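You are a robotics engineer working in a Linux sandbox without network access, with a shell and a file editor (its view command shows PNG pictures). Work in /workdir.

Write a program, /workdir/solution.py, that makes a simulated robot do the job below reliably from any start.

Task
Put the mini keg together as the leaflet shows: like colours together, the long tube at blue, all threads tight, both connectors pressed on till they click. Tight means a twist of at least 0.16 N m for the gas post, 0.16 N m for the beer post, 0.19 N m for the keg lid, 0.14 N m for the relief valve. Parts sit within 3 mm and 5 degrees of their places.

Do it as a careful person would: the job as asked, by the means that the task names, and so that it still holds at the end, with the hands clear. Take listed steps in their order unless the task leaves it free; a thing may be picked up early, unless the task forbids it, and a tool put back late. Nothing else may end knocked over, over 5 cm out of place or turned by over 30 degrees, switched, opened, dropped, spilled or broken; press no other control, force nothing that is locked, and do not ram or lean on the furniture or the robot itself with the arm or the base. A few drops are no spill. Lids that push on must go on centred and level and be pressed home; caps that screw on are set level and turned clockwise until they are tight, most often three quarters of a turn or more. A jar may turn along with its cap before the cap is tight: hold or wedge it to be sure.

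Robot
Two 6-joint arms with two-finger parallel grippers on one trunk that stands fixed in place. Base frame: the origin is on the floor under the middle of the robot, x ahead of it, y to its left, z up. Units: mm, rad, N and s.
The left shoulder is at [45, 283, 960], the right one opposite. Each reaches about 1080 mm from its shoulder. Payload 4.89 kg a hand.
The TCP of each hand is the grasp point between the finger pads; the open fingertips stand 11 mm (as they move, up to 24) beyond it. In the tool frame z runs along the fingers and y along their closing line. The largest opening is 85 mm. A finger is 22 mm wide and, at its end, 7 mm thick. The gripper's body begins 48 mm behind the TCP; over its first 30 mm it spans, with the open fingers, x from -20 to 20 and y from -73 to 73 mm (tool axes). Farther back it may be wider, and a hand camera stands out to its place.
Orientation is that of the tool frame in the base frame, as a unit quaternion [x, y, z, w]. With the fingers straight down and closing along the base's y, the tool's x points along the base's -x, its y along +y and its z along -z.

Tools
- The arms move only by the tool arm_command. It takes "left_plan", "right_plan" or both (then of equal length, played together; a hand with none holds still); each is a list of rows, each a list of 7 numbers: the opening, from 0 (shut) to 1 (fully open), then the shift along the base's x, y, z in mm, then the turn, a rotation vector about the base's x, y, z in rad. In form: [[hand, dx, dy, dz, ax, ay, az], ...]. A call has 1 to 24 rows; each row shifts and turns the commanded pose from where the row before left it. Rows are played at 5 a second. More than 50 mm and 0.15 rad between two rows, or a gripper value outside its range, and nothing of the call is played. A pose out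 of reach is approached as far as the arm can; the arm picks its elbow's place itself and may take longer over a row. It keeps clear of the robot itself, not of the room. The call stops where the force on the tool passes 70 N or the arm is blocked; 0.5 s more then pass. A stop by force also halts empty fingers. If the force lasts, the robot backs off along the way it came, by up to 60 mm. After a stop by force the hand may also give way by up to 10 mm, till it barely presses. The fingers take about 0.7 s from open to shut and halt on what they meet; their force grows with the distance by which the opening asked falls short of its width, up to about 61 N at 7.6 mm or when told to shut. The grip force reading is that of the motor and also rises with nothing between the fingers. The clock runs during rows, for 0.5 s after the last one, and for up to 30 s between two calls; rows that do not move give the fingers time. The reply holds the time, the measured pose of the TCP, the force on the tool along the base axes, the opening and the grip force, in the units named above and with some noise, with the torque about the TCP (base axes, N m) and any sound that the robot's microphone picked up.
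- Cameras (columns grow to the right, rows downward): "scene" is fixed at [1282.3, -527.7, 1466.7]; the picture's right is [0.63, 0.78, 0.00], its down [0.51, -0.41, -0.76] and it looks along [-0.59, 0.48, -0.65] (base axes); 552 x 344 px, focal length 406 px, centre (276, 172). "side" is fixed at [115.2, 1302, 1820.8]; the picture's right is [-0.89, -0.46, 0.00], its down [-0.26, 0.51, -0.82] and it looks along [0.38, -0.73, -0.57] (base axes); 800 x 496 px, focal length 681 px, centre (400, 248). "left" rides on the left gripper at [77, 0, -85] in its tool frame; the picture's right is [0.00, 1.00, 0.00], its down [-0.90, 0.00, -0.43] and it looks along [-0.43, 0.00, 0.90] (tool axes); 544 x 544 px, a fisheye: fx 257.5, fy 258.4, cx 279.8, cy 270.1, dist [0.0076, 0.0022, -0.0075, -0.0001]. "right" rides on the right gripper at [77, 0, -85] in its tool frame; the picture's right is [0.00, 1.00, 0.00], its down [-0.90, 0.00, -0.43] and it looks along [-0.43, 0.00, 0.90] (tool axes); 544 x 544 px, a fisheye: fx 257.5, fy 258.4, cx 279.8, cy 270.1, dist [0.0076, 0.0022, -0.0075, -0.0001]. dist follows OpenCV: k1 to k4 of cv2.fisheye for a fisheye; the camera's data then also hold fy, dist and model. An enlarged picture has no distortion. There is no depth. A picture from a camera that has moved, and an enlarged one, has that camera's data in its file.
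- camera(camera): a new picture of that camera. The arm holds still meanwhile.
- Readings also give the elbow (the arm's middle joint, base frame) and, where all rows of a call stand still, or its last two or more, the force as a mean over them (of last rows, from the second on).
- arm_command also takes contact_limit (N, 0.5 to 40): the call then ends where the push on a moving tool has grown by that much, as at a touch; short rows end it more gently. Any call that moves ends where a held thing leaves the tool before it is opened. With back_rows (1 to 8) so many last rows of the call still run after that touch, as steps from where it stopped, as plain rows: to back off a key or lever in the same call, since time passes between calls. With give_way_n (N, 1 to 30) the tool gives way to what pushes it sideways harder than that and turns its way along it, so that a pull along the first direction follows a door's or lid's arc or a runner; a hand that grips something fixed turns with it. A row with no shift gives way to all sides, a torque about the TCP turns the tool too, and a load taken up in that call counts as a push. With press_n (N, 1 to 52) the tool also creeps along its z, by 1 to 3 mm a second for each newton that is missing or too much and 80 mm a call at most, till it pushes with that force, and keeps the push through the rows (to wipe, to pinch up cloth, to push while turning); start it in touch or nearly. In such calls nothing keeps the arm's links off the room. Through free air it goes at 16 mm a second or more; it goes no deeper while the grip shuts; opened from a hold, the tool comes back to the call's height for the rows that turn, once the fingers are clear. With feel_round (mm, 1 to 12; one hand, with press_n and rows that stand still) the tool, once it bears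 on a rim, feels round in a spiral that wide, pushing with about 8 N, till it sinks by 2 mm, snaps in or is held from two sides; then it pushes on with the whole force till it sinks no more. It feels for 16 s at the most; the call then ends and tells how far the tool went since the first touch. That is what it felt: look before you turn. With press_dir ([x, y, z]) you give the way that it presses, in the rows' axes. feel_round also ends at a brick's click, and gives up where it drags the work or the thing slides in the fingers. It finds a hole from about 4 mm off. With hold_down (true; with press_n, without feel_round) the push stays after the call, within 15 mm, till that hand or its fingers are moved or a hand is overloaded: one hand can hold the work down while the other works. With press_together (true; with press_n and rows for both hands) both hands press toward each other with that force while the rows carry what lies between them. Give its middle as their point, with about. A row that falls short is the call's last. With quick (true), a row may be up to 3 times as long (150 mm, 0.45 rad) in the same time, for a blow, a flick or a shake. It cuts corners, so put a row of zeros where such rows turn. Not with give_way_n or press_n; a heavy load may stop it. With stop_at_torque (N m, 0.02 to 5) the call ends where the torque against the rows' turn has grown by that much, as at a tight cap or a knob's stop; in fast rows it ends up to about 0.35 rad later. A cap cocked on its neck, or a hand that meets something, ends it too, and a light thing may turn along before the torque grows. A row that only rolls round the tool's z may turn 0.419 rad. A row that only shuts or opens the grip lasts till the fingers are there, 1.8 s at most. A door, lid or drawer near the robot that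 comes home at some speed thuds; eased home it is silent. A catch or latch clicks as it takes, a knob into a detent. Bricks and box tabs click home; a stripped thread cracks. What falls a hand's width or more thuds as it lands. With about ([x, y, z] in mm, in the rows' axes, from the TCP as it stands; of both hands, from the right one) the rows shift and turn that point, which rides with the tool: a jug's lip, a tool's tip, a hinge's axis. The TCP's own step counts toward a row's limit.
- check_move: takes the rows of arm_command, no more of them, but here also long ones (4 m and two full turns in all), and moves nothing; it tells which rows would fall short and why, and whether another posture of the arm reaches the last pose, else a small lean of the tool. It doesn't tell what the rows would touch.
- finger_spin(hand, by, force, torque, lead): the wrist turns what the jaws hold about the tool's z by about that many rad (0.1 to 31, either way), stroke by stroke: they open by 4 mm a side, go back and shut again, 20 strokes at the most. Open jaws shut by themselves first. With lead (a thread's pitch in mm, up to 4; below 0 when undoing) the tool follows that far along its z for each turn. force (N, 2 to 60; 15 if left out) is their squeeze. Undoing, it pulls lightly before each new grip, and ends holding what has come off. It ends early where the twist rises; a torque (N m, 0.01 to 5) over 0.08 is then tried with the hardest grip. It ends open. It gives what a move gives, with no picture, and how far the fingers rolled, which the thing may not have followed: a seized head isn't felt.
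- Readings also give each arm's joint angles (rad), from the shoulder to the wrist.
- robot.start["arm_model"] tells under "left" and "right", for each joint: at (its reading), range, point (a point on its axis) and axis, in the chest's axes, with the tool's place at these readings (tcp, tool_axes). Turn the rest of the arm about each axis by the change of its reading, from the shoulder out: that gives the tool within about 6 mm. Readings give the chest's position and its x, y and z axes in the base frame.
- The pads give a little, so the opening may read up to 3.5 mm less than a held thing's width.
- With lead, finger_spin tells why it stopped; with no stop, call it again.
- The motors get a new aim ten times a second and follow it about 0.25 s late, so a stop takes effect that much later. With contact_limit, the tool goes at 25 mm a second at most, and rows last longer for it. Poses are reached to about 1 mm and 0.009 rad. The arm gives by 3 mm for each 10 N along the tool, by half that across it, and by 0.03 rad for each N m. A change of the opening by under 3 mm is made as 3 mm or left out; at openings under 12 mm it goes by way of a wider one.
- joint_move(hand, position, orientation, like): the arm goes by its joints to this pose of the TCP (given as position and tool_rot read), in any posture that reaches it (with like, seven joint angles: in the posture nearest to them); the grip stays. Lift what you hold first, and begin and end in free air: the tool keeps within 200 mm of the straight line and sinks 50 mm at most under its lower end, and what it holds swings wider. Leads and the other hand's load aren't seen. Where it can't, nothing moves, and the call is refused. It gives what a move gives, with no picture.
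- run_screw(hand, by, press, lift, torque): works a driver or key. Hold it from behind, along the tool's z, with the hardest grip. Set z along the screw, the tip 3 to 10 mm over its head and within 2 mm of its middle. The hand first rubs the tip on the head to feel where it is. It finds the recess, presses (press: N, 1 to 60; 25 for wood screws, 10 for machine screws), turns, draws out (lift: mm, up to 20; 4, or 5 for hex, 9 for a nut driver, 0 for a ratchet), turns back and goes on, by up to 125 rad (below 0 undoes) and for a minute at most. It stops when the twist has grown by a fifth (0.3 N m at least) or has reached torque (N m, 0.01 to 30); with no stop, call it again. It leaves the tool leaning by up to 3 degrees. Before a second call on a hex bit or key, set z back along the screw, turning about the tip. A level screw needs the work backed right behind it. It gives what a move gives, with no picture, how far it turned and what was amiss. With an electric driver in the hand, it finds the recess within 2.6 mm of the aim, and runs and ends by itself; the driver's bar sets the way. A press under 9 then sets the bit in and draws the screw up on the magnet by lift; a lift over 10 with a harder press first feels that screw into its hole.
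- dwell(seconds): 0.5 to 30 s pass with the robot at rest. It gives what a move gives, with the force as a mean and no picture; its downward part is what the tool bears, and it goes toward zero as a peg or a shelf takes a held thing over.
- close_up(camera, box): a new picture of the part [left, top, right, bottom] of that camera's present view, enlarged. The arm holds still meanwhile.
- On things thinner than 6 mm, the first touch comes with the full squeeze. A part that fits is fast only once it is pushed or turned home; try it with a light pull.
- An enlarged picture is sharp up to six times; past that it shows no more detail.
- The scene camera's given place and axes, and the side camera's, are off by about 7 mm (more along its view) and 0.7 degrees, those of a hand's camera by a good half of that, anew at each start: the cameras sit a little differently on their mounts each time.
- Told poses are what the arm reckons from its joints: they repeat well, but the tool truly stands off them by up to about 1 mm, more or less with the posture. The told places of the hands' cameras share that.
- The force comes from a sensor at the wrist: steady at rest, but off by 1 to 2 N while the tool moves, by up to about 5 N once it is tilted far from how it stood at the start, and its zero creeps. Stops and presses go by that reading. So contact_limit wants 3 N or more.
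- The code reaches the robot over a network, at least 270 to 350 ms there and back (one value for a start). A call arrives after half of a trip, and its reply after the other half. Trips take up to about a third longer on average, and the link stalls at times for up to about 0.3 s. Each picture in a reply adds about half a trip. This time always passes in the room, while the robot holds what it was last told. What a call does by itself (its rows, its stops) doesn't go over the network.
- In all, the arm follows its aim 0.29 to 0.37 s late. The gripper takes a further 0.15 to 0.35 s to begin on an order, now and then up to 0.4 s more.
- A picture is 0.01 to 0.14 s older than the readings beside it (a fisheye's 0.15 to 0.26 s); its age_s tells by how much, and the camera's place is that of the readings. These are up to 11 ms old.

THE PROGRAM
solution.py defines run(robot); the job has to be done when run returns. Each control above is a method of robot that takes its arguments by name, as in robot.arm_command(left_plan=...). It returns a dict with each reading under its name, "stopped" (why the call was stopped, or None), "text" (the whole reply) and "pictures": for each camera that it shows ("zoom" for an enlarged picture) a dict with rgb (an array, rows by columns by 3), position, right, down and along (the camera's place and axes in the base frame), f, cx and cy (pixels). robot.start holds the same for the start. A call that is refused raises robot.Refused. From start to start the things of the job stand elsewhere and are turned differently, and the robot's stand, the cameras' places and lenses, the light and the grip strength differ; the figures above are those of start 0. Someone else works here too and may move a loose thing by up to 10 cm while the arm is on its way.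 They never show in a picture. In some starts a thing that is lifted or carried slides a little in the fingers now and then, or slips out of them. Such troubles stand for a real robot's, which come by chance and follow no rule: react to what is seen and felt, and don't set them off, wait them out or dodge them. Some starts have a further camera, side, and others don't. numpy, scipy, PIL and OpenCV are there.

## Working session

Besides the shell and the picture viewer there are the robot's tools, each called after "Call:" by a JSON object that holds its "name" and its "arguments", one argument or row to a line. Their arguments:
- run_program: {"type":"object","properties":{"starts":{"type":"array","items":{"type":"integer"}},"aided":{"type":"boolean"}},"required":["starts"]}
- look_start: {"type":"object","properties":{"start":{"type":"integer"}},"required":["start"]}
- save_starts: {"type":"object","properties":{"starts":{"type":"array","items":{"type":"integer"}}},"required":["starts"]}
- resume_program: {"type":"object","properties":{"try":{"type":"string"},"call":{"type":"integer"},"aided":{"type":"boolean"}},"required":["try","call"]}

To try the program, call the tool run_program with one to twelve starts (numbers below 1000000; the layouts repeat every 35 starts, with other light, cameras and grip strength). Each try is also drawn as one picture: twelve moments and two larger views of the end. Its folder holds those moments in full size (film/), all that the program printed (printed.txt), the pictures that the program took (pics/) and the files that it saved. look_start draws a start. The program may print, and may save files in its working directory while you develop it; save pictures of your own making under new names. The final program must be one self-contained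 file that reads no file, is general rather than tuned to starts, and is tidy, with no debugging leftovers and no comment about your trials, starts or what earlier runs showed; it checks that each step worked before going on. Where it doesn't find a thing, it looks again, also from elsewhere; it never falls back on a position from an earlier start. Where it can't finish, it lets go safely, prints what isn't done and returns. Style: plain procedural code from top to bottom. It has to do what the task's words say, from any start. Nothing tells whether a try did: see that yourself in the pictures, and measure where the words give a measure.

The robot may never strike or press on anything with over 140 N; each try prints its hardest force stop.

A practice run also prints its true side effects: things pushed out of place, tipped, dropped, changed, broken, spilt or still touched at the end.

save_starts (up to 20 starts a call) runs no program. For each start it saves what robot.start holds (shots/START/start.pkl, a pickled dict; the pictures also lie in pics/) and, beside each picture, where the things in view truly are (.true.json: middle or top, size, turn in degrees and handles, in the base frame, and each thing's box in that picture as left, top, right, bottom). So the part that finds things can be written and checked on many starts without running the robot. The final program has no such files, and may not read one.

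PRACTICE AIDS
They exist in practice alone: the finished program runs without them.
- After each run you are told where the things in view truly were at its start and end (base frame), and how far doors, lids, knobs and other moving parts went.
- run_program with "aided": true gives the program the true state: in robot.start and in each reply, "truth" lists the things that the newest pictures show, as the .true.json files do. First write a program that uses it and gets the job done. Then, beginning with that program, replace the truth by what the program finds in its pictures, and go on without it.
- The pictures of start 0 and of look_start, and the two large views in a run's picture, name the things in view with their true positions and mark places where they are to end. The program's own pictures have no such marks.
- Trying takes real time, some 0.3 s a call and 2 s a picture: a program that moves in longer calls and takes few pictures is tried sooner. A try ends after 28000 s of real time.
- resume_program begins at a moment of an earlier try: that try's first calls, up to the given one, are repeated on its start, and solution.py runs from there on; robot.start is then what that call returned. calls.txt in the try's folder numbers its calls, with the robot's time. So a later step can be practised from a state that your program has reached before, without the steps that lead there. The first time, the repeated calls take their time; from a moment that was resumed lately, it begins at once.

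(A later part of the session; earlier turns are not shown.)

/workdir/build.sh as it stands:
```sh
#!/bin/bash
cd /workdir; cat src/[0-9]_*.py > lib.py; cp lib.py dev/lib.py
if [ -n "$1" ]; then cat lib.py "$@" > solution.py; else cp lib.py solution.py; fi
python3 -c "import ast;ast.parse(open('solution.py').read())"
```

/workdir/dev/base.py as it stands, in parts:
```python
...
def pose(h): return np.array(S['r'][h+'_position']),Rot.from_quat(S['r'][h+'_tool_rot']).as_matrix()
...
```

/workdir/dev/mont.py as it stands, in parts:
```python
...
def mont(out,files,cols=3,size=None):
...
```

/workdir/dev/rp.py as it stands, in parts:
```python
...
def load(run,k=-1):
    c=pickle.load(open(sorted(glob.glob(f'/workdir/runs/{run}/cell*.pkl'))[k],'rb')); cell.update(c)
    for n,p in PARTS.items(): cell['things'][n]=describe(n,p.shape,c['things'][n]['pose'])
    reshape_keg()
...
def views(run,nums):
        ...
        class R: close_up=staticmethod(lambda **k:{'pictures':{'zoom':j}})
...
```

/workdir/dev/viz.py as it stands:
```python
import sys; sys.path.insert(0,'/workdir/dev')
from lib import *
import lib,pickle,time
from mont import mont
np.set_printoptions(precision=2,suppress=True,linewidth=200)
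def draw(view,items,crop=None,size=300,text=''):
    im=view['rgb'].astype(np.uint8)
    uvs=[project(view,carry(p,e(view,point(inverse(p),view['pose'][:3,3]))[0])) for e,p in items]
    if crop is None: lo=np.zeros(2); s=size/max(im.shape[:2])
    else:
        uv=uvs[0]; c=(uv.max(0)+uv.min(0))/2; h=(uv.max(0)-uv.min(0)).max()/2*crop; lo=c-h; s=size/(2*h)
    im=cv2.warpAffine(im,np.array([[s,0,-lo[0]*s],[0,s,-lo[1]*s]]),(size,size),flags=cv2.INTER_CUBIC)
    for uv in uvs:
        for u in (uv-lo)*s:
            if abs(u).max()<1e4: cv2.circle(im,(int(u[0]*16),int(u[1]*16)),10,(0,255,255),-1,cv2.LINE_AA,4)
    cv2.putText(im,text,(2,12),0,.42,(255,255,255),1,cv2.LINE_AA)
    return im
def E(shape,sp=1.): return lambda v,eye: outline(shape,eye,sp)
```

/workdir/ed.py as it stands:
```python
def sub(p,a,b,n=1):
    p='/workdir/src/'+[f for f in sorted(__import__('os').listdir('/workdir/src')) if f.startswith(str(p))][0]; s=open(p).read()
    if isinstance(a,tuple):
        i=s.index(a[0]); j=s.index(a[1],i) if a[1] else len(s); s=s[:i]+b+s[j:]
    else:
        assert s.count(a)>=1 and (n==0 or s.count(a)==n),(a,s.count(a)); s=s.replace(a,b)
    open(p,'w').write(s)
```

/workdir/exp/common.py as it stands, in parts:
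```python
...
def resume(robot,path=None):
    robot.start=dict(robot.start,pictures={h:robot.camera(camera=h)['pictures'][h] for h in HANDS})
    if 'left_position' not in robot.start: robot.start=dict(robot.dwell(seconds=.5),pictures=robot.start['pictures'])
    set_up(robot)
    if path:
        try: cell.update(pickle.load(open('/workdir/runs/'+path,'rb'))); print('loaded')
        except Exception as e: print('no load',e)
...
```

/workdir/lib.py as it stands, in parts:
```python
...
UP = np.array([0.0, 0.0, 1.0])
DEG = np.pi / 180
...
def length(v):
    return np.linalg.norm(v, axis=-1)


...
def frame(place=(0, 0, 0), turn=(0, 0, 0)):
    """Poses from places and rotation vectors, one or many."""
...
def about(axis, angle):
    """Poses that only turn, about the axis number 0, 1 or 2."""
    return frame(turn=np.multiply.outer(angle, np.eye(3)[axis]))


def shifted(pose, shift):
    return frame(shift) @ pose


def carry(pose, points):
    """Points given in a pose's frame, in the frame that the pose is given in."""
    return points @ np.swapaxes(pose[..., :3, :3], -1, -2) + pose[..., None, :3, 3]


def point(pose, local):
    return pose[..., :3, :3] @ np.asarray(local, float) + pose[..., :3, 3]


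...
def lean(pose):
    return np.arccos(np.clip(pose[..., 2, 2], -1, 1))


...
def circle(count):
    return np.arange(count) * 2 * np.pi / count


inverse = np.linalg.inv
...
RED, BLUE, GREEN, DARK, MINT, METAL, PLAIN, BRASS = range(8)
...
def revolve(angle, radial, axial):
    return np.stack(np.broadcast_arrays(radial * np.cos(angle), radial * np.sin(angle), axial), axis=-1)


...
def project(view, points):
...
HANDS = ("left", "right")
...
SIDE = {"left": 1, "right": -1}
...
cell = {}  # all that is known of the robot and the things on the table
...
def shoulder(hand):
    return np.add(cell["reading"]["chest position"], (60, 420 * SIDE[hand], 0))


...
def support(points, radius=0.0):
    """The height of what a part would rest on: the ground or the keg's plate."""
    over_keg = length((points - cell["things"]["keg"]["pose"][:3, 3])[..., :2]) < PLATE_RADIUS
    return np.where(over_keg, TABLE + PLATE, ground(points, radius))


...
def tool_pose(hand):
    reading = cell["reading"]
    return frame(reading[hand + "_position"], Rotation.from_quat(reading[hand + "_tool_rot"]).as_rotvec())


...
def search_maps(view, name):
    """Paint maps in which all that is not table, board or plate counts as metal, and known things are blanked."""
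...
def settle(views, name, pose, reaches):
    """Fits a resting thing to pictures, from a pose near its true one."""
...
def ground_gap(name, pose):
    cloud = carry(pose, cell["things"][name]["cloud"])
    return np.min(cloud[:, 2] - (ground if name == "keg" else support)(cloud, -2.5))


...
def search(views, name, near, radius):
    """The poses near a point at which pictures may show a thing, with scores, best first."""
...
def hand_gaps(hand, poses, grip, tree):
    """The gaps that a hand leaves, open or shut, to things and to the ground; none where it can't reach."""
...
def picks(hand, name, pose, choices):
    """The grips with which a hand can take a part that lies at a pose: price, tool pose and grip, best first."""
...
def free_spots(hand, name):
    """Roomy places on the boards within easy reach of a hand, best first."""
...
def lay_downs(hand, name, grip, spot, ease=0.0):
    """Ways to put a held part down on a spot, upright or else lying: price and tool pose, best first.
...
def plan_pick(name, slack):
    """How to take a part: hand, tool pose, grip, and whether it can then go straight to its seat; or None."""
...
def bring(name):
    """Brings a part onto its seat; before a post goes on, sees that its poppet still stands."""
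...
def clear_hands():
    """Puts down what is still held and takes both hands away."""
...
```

View /workdir/pics/m.png

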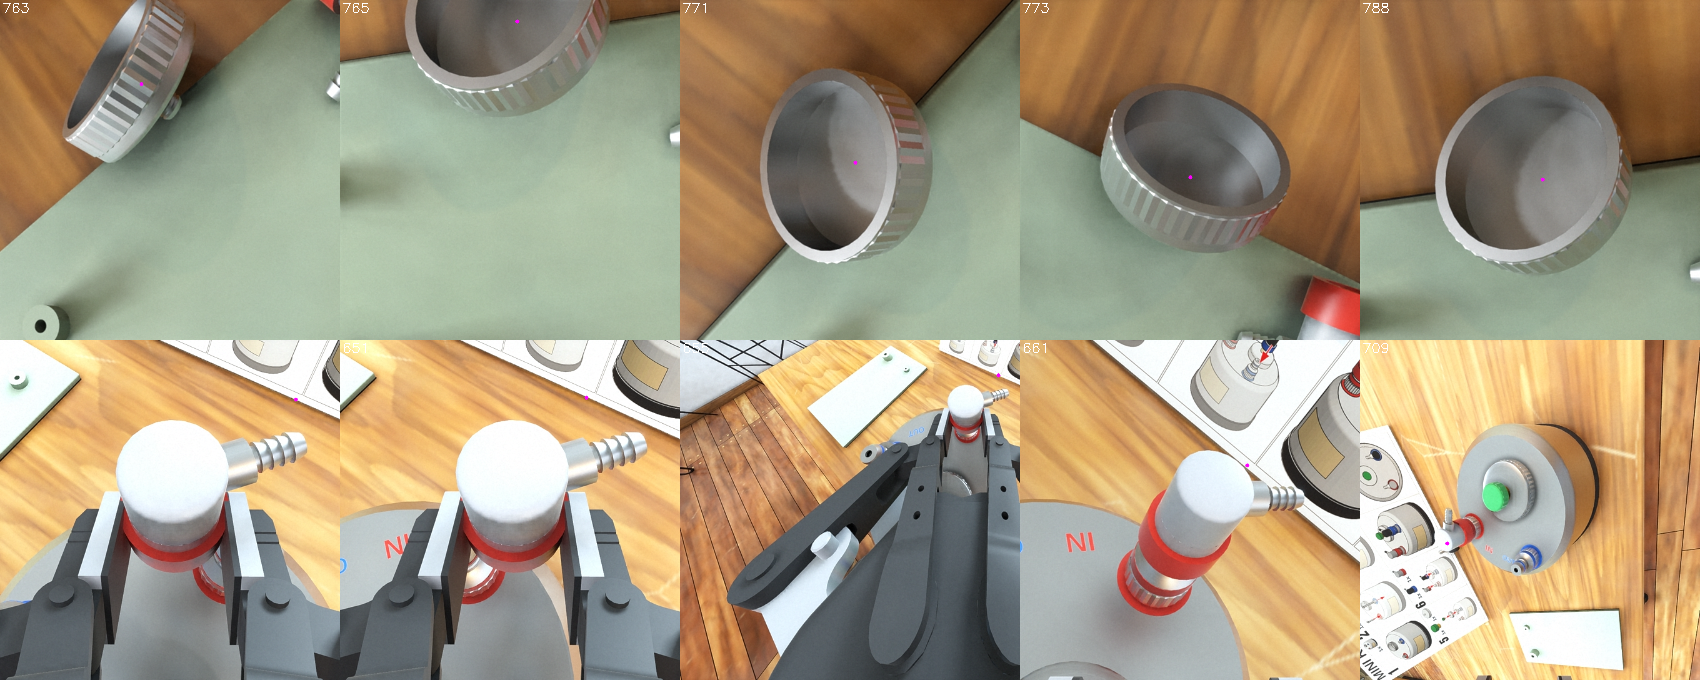

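```bash
cd /workdir && python3 - <<'EOF'
from ed import sub
sub(4,'for tilt in (0, 90, 160) if','for tilt in (0, 90, 155) if')
sub(4,'''    if name == "lid":
        return frame(pose[:3, 3] + revolve(circle(6), 9, 0))
''','''    if name == "lid":
        centres = point(pose, 10 * UP) + revolve(circle(6), 9, 0)
        floors = np.column_stack([centres[:, :2], support(centres, 20)])
        upturned = frame(floors + 26 * UP)[:, None] @ frame(turn=revolve(circle(6), 160 * DEG, 0))
        return list(frame(floors)) + list(upturned.reshape(-1, 4, 4)) * ("lost at" in thing)
''')
EOF
./build.sh exp/common.py; cat > dev/t5.py <<'EOF'
from rp import *
ims=[]
n='lid'; run='034_start72'; load(run); P=np.array([775,246,762.]); th=cell['things'][n]; th['pose']=None; th['lost at']=P
for pr in ((771,773),(788,790),(792,794),(796,798),(890,892)):
    V=views(run,pr); t=time.time()
    F=search(V,n,P,65); p,m=settle(V,n,F[0][1],(1.5,.7))
    print(run,pr,round(time.time()-t,1),[round(float(s),2) for s,_ in F[:3]],round(m,2),point(p,15*UP)-P,p[:3,2],ground_gap(n,p))
    ims.append(draw(V[0],[(E(th['shape'],2),p)],None,300,str(pr)))
n='beer connector'; run='034_start73'; load(run); P=np.array([986,51,763.]); cell['things'][n]['pose']=None
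V=views(run,[717,720,729,746,748,756,759,768]); V=V[:5]
for k in (0,1):
  for v in V:
    u=project(v,P); im=v['rgb'].copy() if k==0 else np.ascontiguousarray(np.moveaxis(search_maps(v,n)[[DARK,METAL,BLUE]]*255,0,2).astype(np.uint8))
    c=np.clip(u.astype(int)-100,0,344); ims.append(cv2.resize(im[c[1]:c[1]+200,c[0]:c[0]+200],(300,300)))
if os.path.exists('/workdir/pics/m.png'): os.remove('/workdir/pics/m.png')
mont('/workdir/pics/m.png',ims,5)
L=cell['fixtures'][3]; print(len(L),L[length(L-P).argmin()])
EOF
cd dev; export OMP_NUM_THREADS=1 OPENBLAS_NUM_THREADS=1; python3 t5.py
```

```text
034_start72 (771, 773) 5.1 [0.24, 0.02, 0.01] 0.29 [1.31 0.68 2.03] [-0.25  0.66 -0.71] 1.780703306237001
034_start72 (788, 790) 3.2 [0.22] 0.27 [1.1  0.9  1.81] [-0.25  0.66 -0.71] 1.5937548101791208
034_start72 (792, 794) 3.2 [0.23, 0.01] 0.27 [1.18 0.49 1.31] [-0.24  0.66 -0.71] 1.2119165574513318
034_start72 (796, 798) 3.1 [0.2, 0.0, 0.0] 0.25 [1.07 0.7  1.54] [-0.25  0.66 -0.71] 1.339998998019155
034_start72 (890, 892) 3.3 [0.21, 0.01] 0.28 [1.17 0.32 1.86] [-0.25  0.66 -0.71] 1.6837954965787958
1960 [992.5  52.  757. ]
```

View /workdir/pics/m.png

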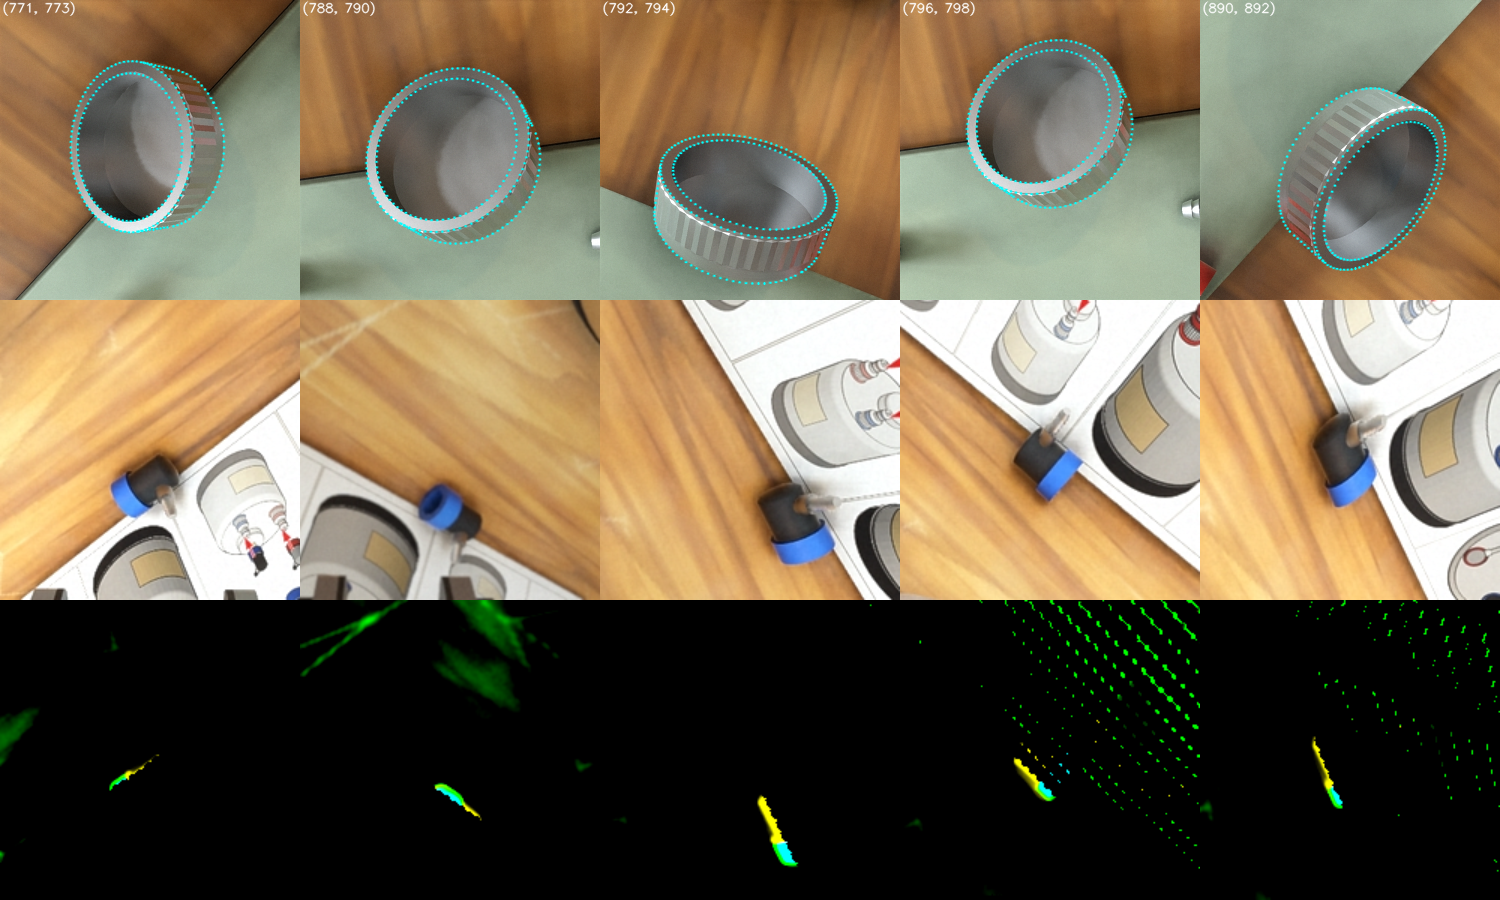

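```bash
cd /workdir && python3 - <<'EOF'
from ed import sub
sub(5,'''    stands = thing["kind"] not in ("tube", "poppet") and abs(grip["tilt"]) < 72 * DEG''','''    stands = name == "lid" or (thing["kind"] not in ("tube", "poppet") and abs(grip["tilt"]) < 72 * DEG)''')
sub(5,'''    return (*direct, True) if direct_price < np.inf else None''','''    if direct_price < np.inf:
        return (*direct, True)
    return plan_turnover(near) if name == "lid" else None


def plan_turnover(hand):
    """How to take an upturned lid so that it can be tipped farthest toward upright, in the form that plan_pick gives."""
    lid = cell["things"]["lid"]
    options = sorted(picks(hand, "lid", lid["pose"], lid["grips"]), key=lambda option: option[0] + 8 * abs(option[2]["tilt"] - 0.3))
    return (hand, *options[0][1:], False) if options else None''')
EOF
grep -n "def resume" -A22 exp/common.py; ls runs/034_start72/*.pkl runs/034_start88/*.pkl | tail -40 | tr '\n' ' '; ls exp; tail -12 exp/r2.py; grep -n "^lid" runs/034_start72/log.txt runs/034_start88/log.txt | tr '\n' ' '
```

```text
54:def resume(robot,path=None):
55-    robot.start=dict(robot.start,pictures={h:robot.camera(camera=h)['pictures'][h] for h in HANDS})
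56-    if 'left_position' not in robot.start: robot.start=dict(robot.dwell(seconds=.5),pictures=robot.start['pictures'])
57-    set_up(robot)
58-    if path:
59-        try: cell.update(pickle.load(open('/workdir/runs/'+path,'rb'))); print('loaded')
60-        except Exception as e: print('no load',e)
61-def held_truth(n):
62-    t=cell['robot'].last.get('truth') if hasattr(cell.get('robot'),'last') else None
63-    if isinstance(t,dict): t=t.get('things')
64-    th=cell['things'][n]; P=tool_pose(cell['holder'])@th['grip']; c=carry(P,th['cloud']); m=point(P,(0,0,th['shape'][0]['z'].max()/2))
65-    for x in t or []:
66-        if not isinstance(x,str) and n.split()[-1] in x['name'] and length(m-x['centre'])<30: print('  HELD TRUE',x['centre']-m,'tilt',x['tilt'],round(lean(P)/DEG,1))
runs/034_start88/keep030.pkl runs/034_start88/keep031.pkl runs/034_start88/keep032.pkl runs/034_start88/keep033.pkl runs/034_start88/keep034.pkl runs/034_start88/keep035.pkl runs/034_start88/keep036.pkl runs/034_start88/keep037.pkl runs/034_start88/keep038.pkl runs/034_start88/keep039.pkl runs/034_start88/keep040.pkl runs/034_start88/keep041.pkl runs/034_start88/keep042.pkl runs/034_start88/keep043.pkl runs/034_start88/keep044.pkl runs/034_start88/keep045.pkl runs/034_start88/keep046.pkl runs/034_start88/keep047.pkl runs/034_start88/keep048.pkl runs/034_start88/keep049.pkl runs/034_start88/keep050.pkl runs/034_start88/keep051.pkl runs/034_start88/keep052.pkl runs/034_start88/keep053.pkl runs/034_start88/keep054.pkl runs/034_start88/keep055.pkl runs/034_start88/keep056.pkl runs/034_start88/keep057.pkl runs/034_start88/keep058.pkl runs/034_start88/keep059.pkl runs/034_start88/keep060.pkl runs/034_start88/keep061.pkl runs/034_start88/keep062.pkl runs/034_start88/keep063.pkl runs/034_start88/keep064.pkl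 runs/034_start88/keep065.pkl runs/034_start88/keep066.pkl runs/034_start88/keep067.pkl runs/034_start88/keep068.pkl runs/034_start88/keep069.pkl collect.py
common.py
e1.py
e2.py
e3.py
e4.py
r1.py
r2.py
r3.py
stress.py
    def yaw(a): move('left',frame(G,a*DEG*UP)@frame(-G)@T,speed=3,rest=1)
    T=tool_pose('left'); spot=point(inverse(T),G+926*UP); yaw(15); yaw(30); steer('left',spot,G+926*UP); rep('away')
    nudge('left',-28*UP,speed=1.2,contact_limit=4); steer('left',spot,G+(0,-1.3,898))
    for step in (6,2,2,2,2):
        nudge('left',-step*UP,speed=1.2,contact_limit=4); rep('down')
    set_jaws('left',38); nudge('left',90*UP,speed=10); set_jaws('left',27)
    gs=frame(P)@about(2,np.arange(-180,180,10)*DEG)@frame(-T[:3,3])@T@frame((25,65,40))
    far=length((carry(gs,hand_balls(27)[:-5,:3])-G)[...,:2]).min(axis=1); st=np.maximum(strain('left',gs),strain('left',shifted(gs,90*UP)))
    print(far.round(),st); goal=gs[np.argmin(st+(far<45)*9)]
    move('left',shifted(goal,90*UP),shifted(goal,12*UP),speed=15,rest=2); rep('over')
    for step in (4,4,2,2,2,2,3,3,3,3,3):
        nudge('left',-step*UP,speed=1.2,contact_limit=4); rep('probe')
runs/034_start72/log.txt:159:lid 461 1130.6 runs/034_start72/log.txt:171:lid 476 1165.0 runs/034_start72/log.txt:179:lid 501 1231.9 runs/034_start72/log.txt:188:lid 522 1279.5 runs/034_start72/log.txt:197:lid 553 1347.3 runs/034_start72/log.txt:205:lid 574 1397.0 runs/034_start72/log.txt:214:lid 619 1494.2 runs/034_start72/log.txt:222:lid 640 1546.1 runs/034_start72/log.txt:230:lid 662 1596.6 runs/034_start72/log.txt:238:lid 684 1646.4 runs/034_start72/log.txt:246:lid 706 1696.4 runs/034_start88/log.txt:141:lid 407 1043.4 runs/034_start88/log.txt:153:lid 422 1078.3 runs/034_start88/log.txt:160:lid 443 1127.9 runs/034_start88/log.txt:168:lid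 464 1181.0 runs/034_start88/log.txt:176:lid 487 1234.4 runs/034_start88/log.txt:184:lid 508 1286.3 runs/034_start88/log.txt:192:lid 530 1342.1 runs/034_start88/log.txt:200:lid 551 1393.7 runs/034_start88/log.txt:208:lid 573 1452.6 runs/034_start88/log.txt:216:lid 595 1505.9 runs/034_start88/log.txt:225:lid 661 1656.8 runs/034_start88/log.txt:236:lid 710 1764.9 
```

```bash
cd /workdir && ./build.sh exp/common.py; cat > dev/t6.py <<'EOF'
from rp import *
load('034_start72'); R={'chest position':[0,0,960]}; cell['reading']=R
for h in HANDS: R[h+'_position']=shoulder(h)+(380,20*SIDE[h],150); R[h+'_tool_rot']=[0,1,0,0]
n='lid'; th=cell['things'][n]; rng=np.random.default_rng(1)
for tilt in (154,154,154,154,135,180,90,90):
    xy=rng.uniform((640,180),(930,420)); p=frame((*xy,790))@about(2,rng.uniform(0,6.3))@about(1,tilt*DEG); p=shifted(p,-ground_gap(n,p)*UP); th['pose']=p; t=time.time()
    plan=plan_pick(n,10)
    if not plan: print(tilt,xy,'none'); continue
    hand,tool,grip,suits=plan; g=dict(grip,pose=inverse(tool)@p); out=None
    for ease in np.arange(0,91,15):
        for spot in free_spots(hand,n):
            L=lay_downs(hand,n,g,spot,ease*DEG)
            if L: out=(int(ease),round(lean(L[0][1]@g['pose'])/DEG),round(carry(L[0][1]@g['pose'],th['cloud'])[:,2].min()-749,1)); break
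        if out: break
    print(tilt,xy,hand,round(grip['tilt']/DEG),suits,out,round(time.time()-t,1))
EOF
cd dev; export OMP_NUM_THREADS=1 OPENBLAS_NUM_THREADS=1; python3 t6.py; ls ../runs/034_start72/cell* | tail -2
```

```text
154 [788.43 408.11] left 105 False (30, 30, np.float64(112.4)) 4.0
154 [915.11 254.84] left 120 False (45, 45, np.float64(110.8)) 3.9
154 [880.03 278.21] left 105 False (30, 30, np.float64(112.4)) 4.3
154 [647.99 360.84] left 105 False (30, 30, np.float64(112.4)) 5.0
135 [735.62 369.22] left 90 False (15, 15, np.float64(112.4)) 4.7
180 [771.51 212.17] left 135 False (60, 60, np.float64(99.3)) 4.7
90 [699.   242.96] left 62 True (15, 15, np.float64(0.5)) 1.8
90 [721.32 296.45] left 55 True (0, 0, np.float64(0.5)) 1.2
../runs/034_start72/cell0391.pkl
../runs/034_start72/cell0461.pkl
```

```bash
cd /workdir && python3 - <<'EOF'
from ed import sub
sub(5,'''        tools = shifted(tools, max(1.5 - hand_gaps(hand, tools, grip, tree)[1].min(), 0) * UP)''','''        tools = shifted(tools, np.outer(np.clip(1.5 - hand_gaps(hand, tools, grip, tree)[1], 0, 15), UP))''')
EOF
./build.sh exp/common.py; cd dev; export OMP_NUM_THREADS=1 OPENBLAS_NUM_THREADS=1; python3 t6.py; cd ..; sed -n 1,53p exp/common.py | cut -c1-220 | grep -n "def \|^run\|real_run\|Rec" ; head -8 exp/r3.py
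```

```text
154 [788.43 408.11] left 105 False (45, 45, np.float64(0.5)) 4.2
154 [915.11 254.84] left 120 False (60, 60, np.float64(0.5)) 4.4
154 [880.03 278.21] left 105 False (45, 45, np.float64(0.5)) 4.5
154 [647.99 360.84] left 105 False (45, 45, np.float64(0.5)) 5.2
135 [735.62 369.22] left 90 False (30, 30, np.float64(0.5)) 4.9
180 [771.51 212.17] left 135 False (75, 75, np.float64(0.5)) 4.9
90 [699.   242.96] left 62 True (15, 15, np.float64(0.5)) 1.8
90 [721.32 296.45] left 55 True (0, 0, np.float64(0.5)) 1.2
8:def note_truth(r):
18:    def __init__(s,r): s.r=r; s.start=r.start; s.Refused=r.Refused; s.n=0; s.last=r.start; s.take(r.start)
19:    def take(s,x):
23:    def note(s,k,a,x):
29:    def __getattr__(s,k):
30:        def f(**a):
36:def slim(v,**k):
39:def choose(r): return r
40:def run(robot):
45:def keep(tag,view,shape,pose):
47:def tell(robot,n):
52:def save_cell(robot):

def main(robot):
    resume(robot,'024_start15/cell0248.pkl')
    cell['aim']={h:tool_pose(h) for h in HANDS}; cell['opening']['left']=18.4
    K=cell['things']['keg']['pose']; P=point(K,BEER_PORT+41*UP); G=np.array([747.3,38.6,0])
    def rep(s):
        t=robot.camera(camera='side')['truth']; t=t.get('things') if isinstance(t,dict) else t
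        L=[[int(v) for v in (*x['centre'],x['tilt'])] for x in t if not isinstance(x,str) and (x['name'] in('poppet','gas post'))]
```

```bash
cd /workdir && python3 - <<'EOF'
from ed import sub
sub(6,'np.arange(0, 91, 15) * DEG for spot','np.arange(0, 91, 7.5) * DEG for spot')
EOF
sed -n 38,44p exp/common.py; cat > exp/r4.py <<'EOF'

def main(robot):
    resume(robot,'034_start72/cell0461.pkl')
    cell['aim']={h:tool_pose(h) for h in HANDS}
    cell['things']['lid'].update({'pose':None,'lost at':np.array([775,260,749.])})
    bring('lid')
    clear_hands()
def choose(r): return main
EOF
./build.sh exp/common.py exp/r4.py
```

```text
main=run
def choose(r): return r
def run(robot):
    sys.stdout=open('log.txt','w',buffering=1)
    try: main(Spy(robot))
    except Exception: traceback.print_exc(file=sys.stdout)
KEPT=[]
```

Call:
{"name": "resume_program", "arguments": {
  "try": "034_start72",
  "call": 706,
  "aided": true
}}

```text
start 72: the program ran to its end; ended at 1842 s after 57 calls; force stops 0; side effects: none; picture: runs/035_start72/film.png
truly, at the start (base frame, mm): mini keg middle [792.0, 50.0, 817.0], turned -171.0 degrees; short dip tube middle [801.0, 215.0, 745.0], turned 127.0 degrees; poppet middle [658.0, 330.0, 754.0], turned -8.0 degrees; long dip tube middle [878.0, -322.0, 819.0], turned -88.0 degrees; poppet middle [902.0, -349.0, 754.0], turned -78.0 degrees; gas post middle [845.0, 447.0, 753.0], turned 92.0 degrees; gas connector middle [705.0, 280.0, 760.0], turned 20.0 degrees; beer post middle [810.0, -281.0, 762.0], turned -30.0 degrees; beer connector middle [667.0, -204.0, 756.0], turned 55.0 degrees; keg lid middle [899.0, 288.0, 764.0], turned -133.0 degrees; relief valve middle [644.0, -330.0, 753.0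], turned 113.0 degrees; gas fitting board middle [771.0, 331.0, 753.0], turned -92.0 degrees; beer fitting board middle [786.0, -285.0, 762.0], turned -88.0 degrees
truly, at the end (base frame, mm): mini keg middle [792.0, 49.0, 817.0], turned -171.0 degrees; short dip tube middle [831.0, 92.0, 875.0], turned -81.0 degrees; long dip tube middle [741.0, 77.0, 826.0], turned 24.0 degrees; poppet middle [741.0, 78.0, 906.0], turned -105.0 degrees; gas post middle [832.0, 92.0, 904.0], turned -159.0 degrees; gas connector middle [705.0, 280.0, 760.0], turned 20.0 degrees; beer post middle [741.0, 78.0, 904.0], turned -82.0 degrees; beer connector middle [667.0, -204.0, 756.0], turned 55.0 degrees; keg lid middle [796.0, 22.0, 902.0], turned -127.0 degrees; relief valve middle [644.0, -330.0, 753.0], turned 113.0 degrees; kitchen scale tare button middle [365.0, -664.0, 839.0], slid to -0.0 (shut 0.0, open 2.0); kitchen scale middle [420.0, -750.0, 829.0], turned 180.0 degrees; sponge middle [660.0, -690.0, 836.0], turned 0.0 degrees
truly, parts that move: kitchen scale tare button slides from 0 (shut) to 2 (open) mm: -0 at the start, -0 to -0 on the way, -0 at the end; pizza box left back ear turns from 90 (shut) to 0 (open) degrees: 0 at the start, 0 to 0 on the way, 0 at the end; pizza box left lid wing turns from 90 (shut) to 0 (open) degrees: 0 at the start, 0 to 0 on the way, 0 at the end; pizza box left side turns from 90 (shut) to 0 (open) degrees: 0 at the start, 0 to 0 on the way, 0 at the end
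```

```bash
cd /workdir && cut -c1-120 runs/035_start72/log.txt | head -12; cat > strip.py <<'EOF'
import glob
s=''.join(open(f).read() for f in sorted(glob.glob('/workdir/src/[0-9]_*.py')))
s=''.join(l for l in s.splitlines(True) if not l.rstrip().endswith('# DEBUG'))
compile(s,'solution.py','exec'); assert 'DEBUG' not in s
open('/workdir/solution.py','w').write(s); print(len(s.splitlines()),'lines')
EOF
./build.sh exp/common.py; cp solution.py dev/sol_036.py
```

```text
loaded
lid 2 1696.4
  inspect lid [np.float64(0.24), np.float64(0.02)] 0.29 [776.06 247.54 763.94] 1.7
  plan left 90 57.8 0.7 False
  still there lid 0.29 1.0 [0.02 0.21 0.86]
  gripped lid 57.2 [-3.5, 0.7, 2.9] [-0.25  0.13  0.01]
  in hand lid 0.35 0.34 [-0.74 -0.11 -0.53] [ 0.   -0.54 -0.05] -0.5
  HELD TRUE [-0.68 -1.02 -0.69] tilt 135 135.8
lid 24 1767.2
  inspect lid [np.float64(0.23), np.float64(0.05), np.float64(0.03)] 0.27 [696.23 379.13 764.66] 0.2
  plan left 0 57.8 0.7 True
  still there lid 0.32 1.0 [-0.79 -0.22  0.69]
```

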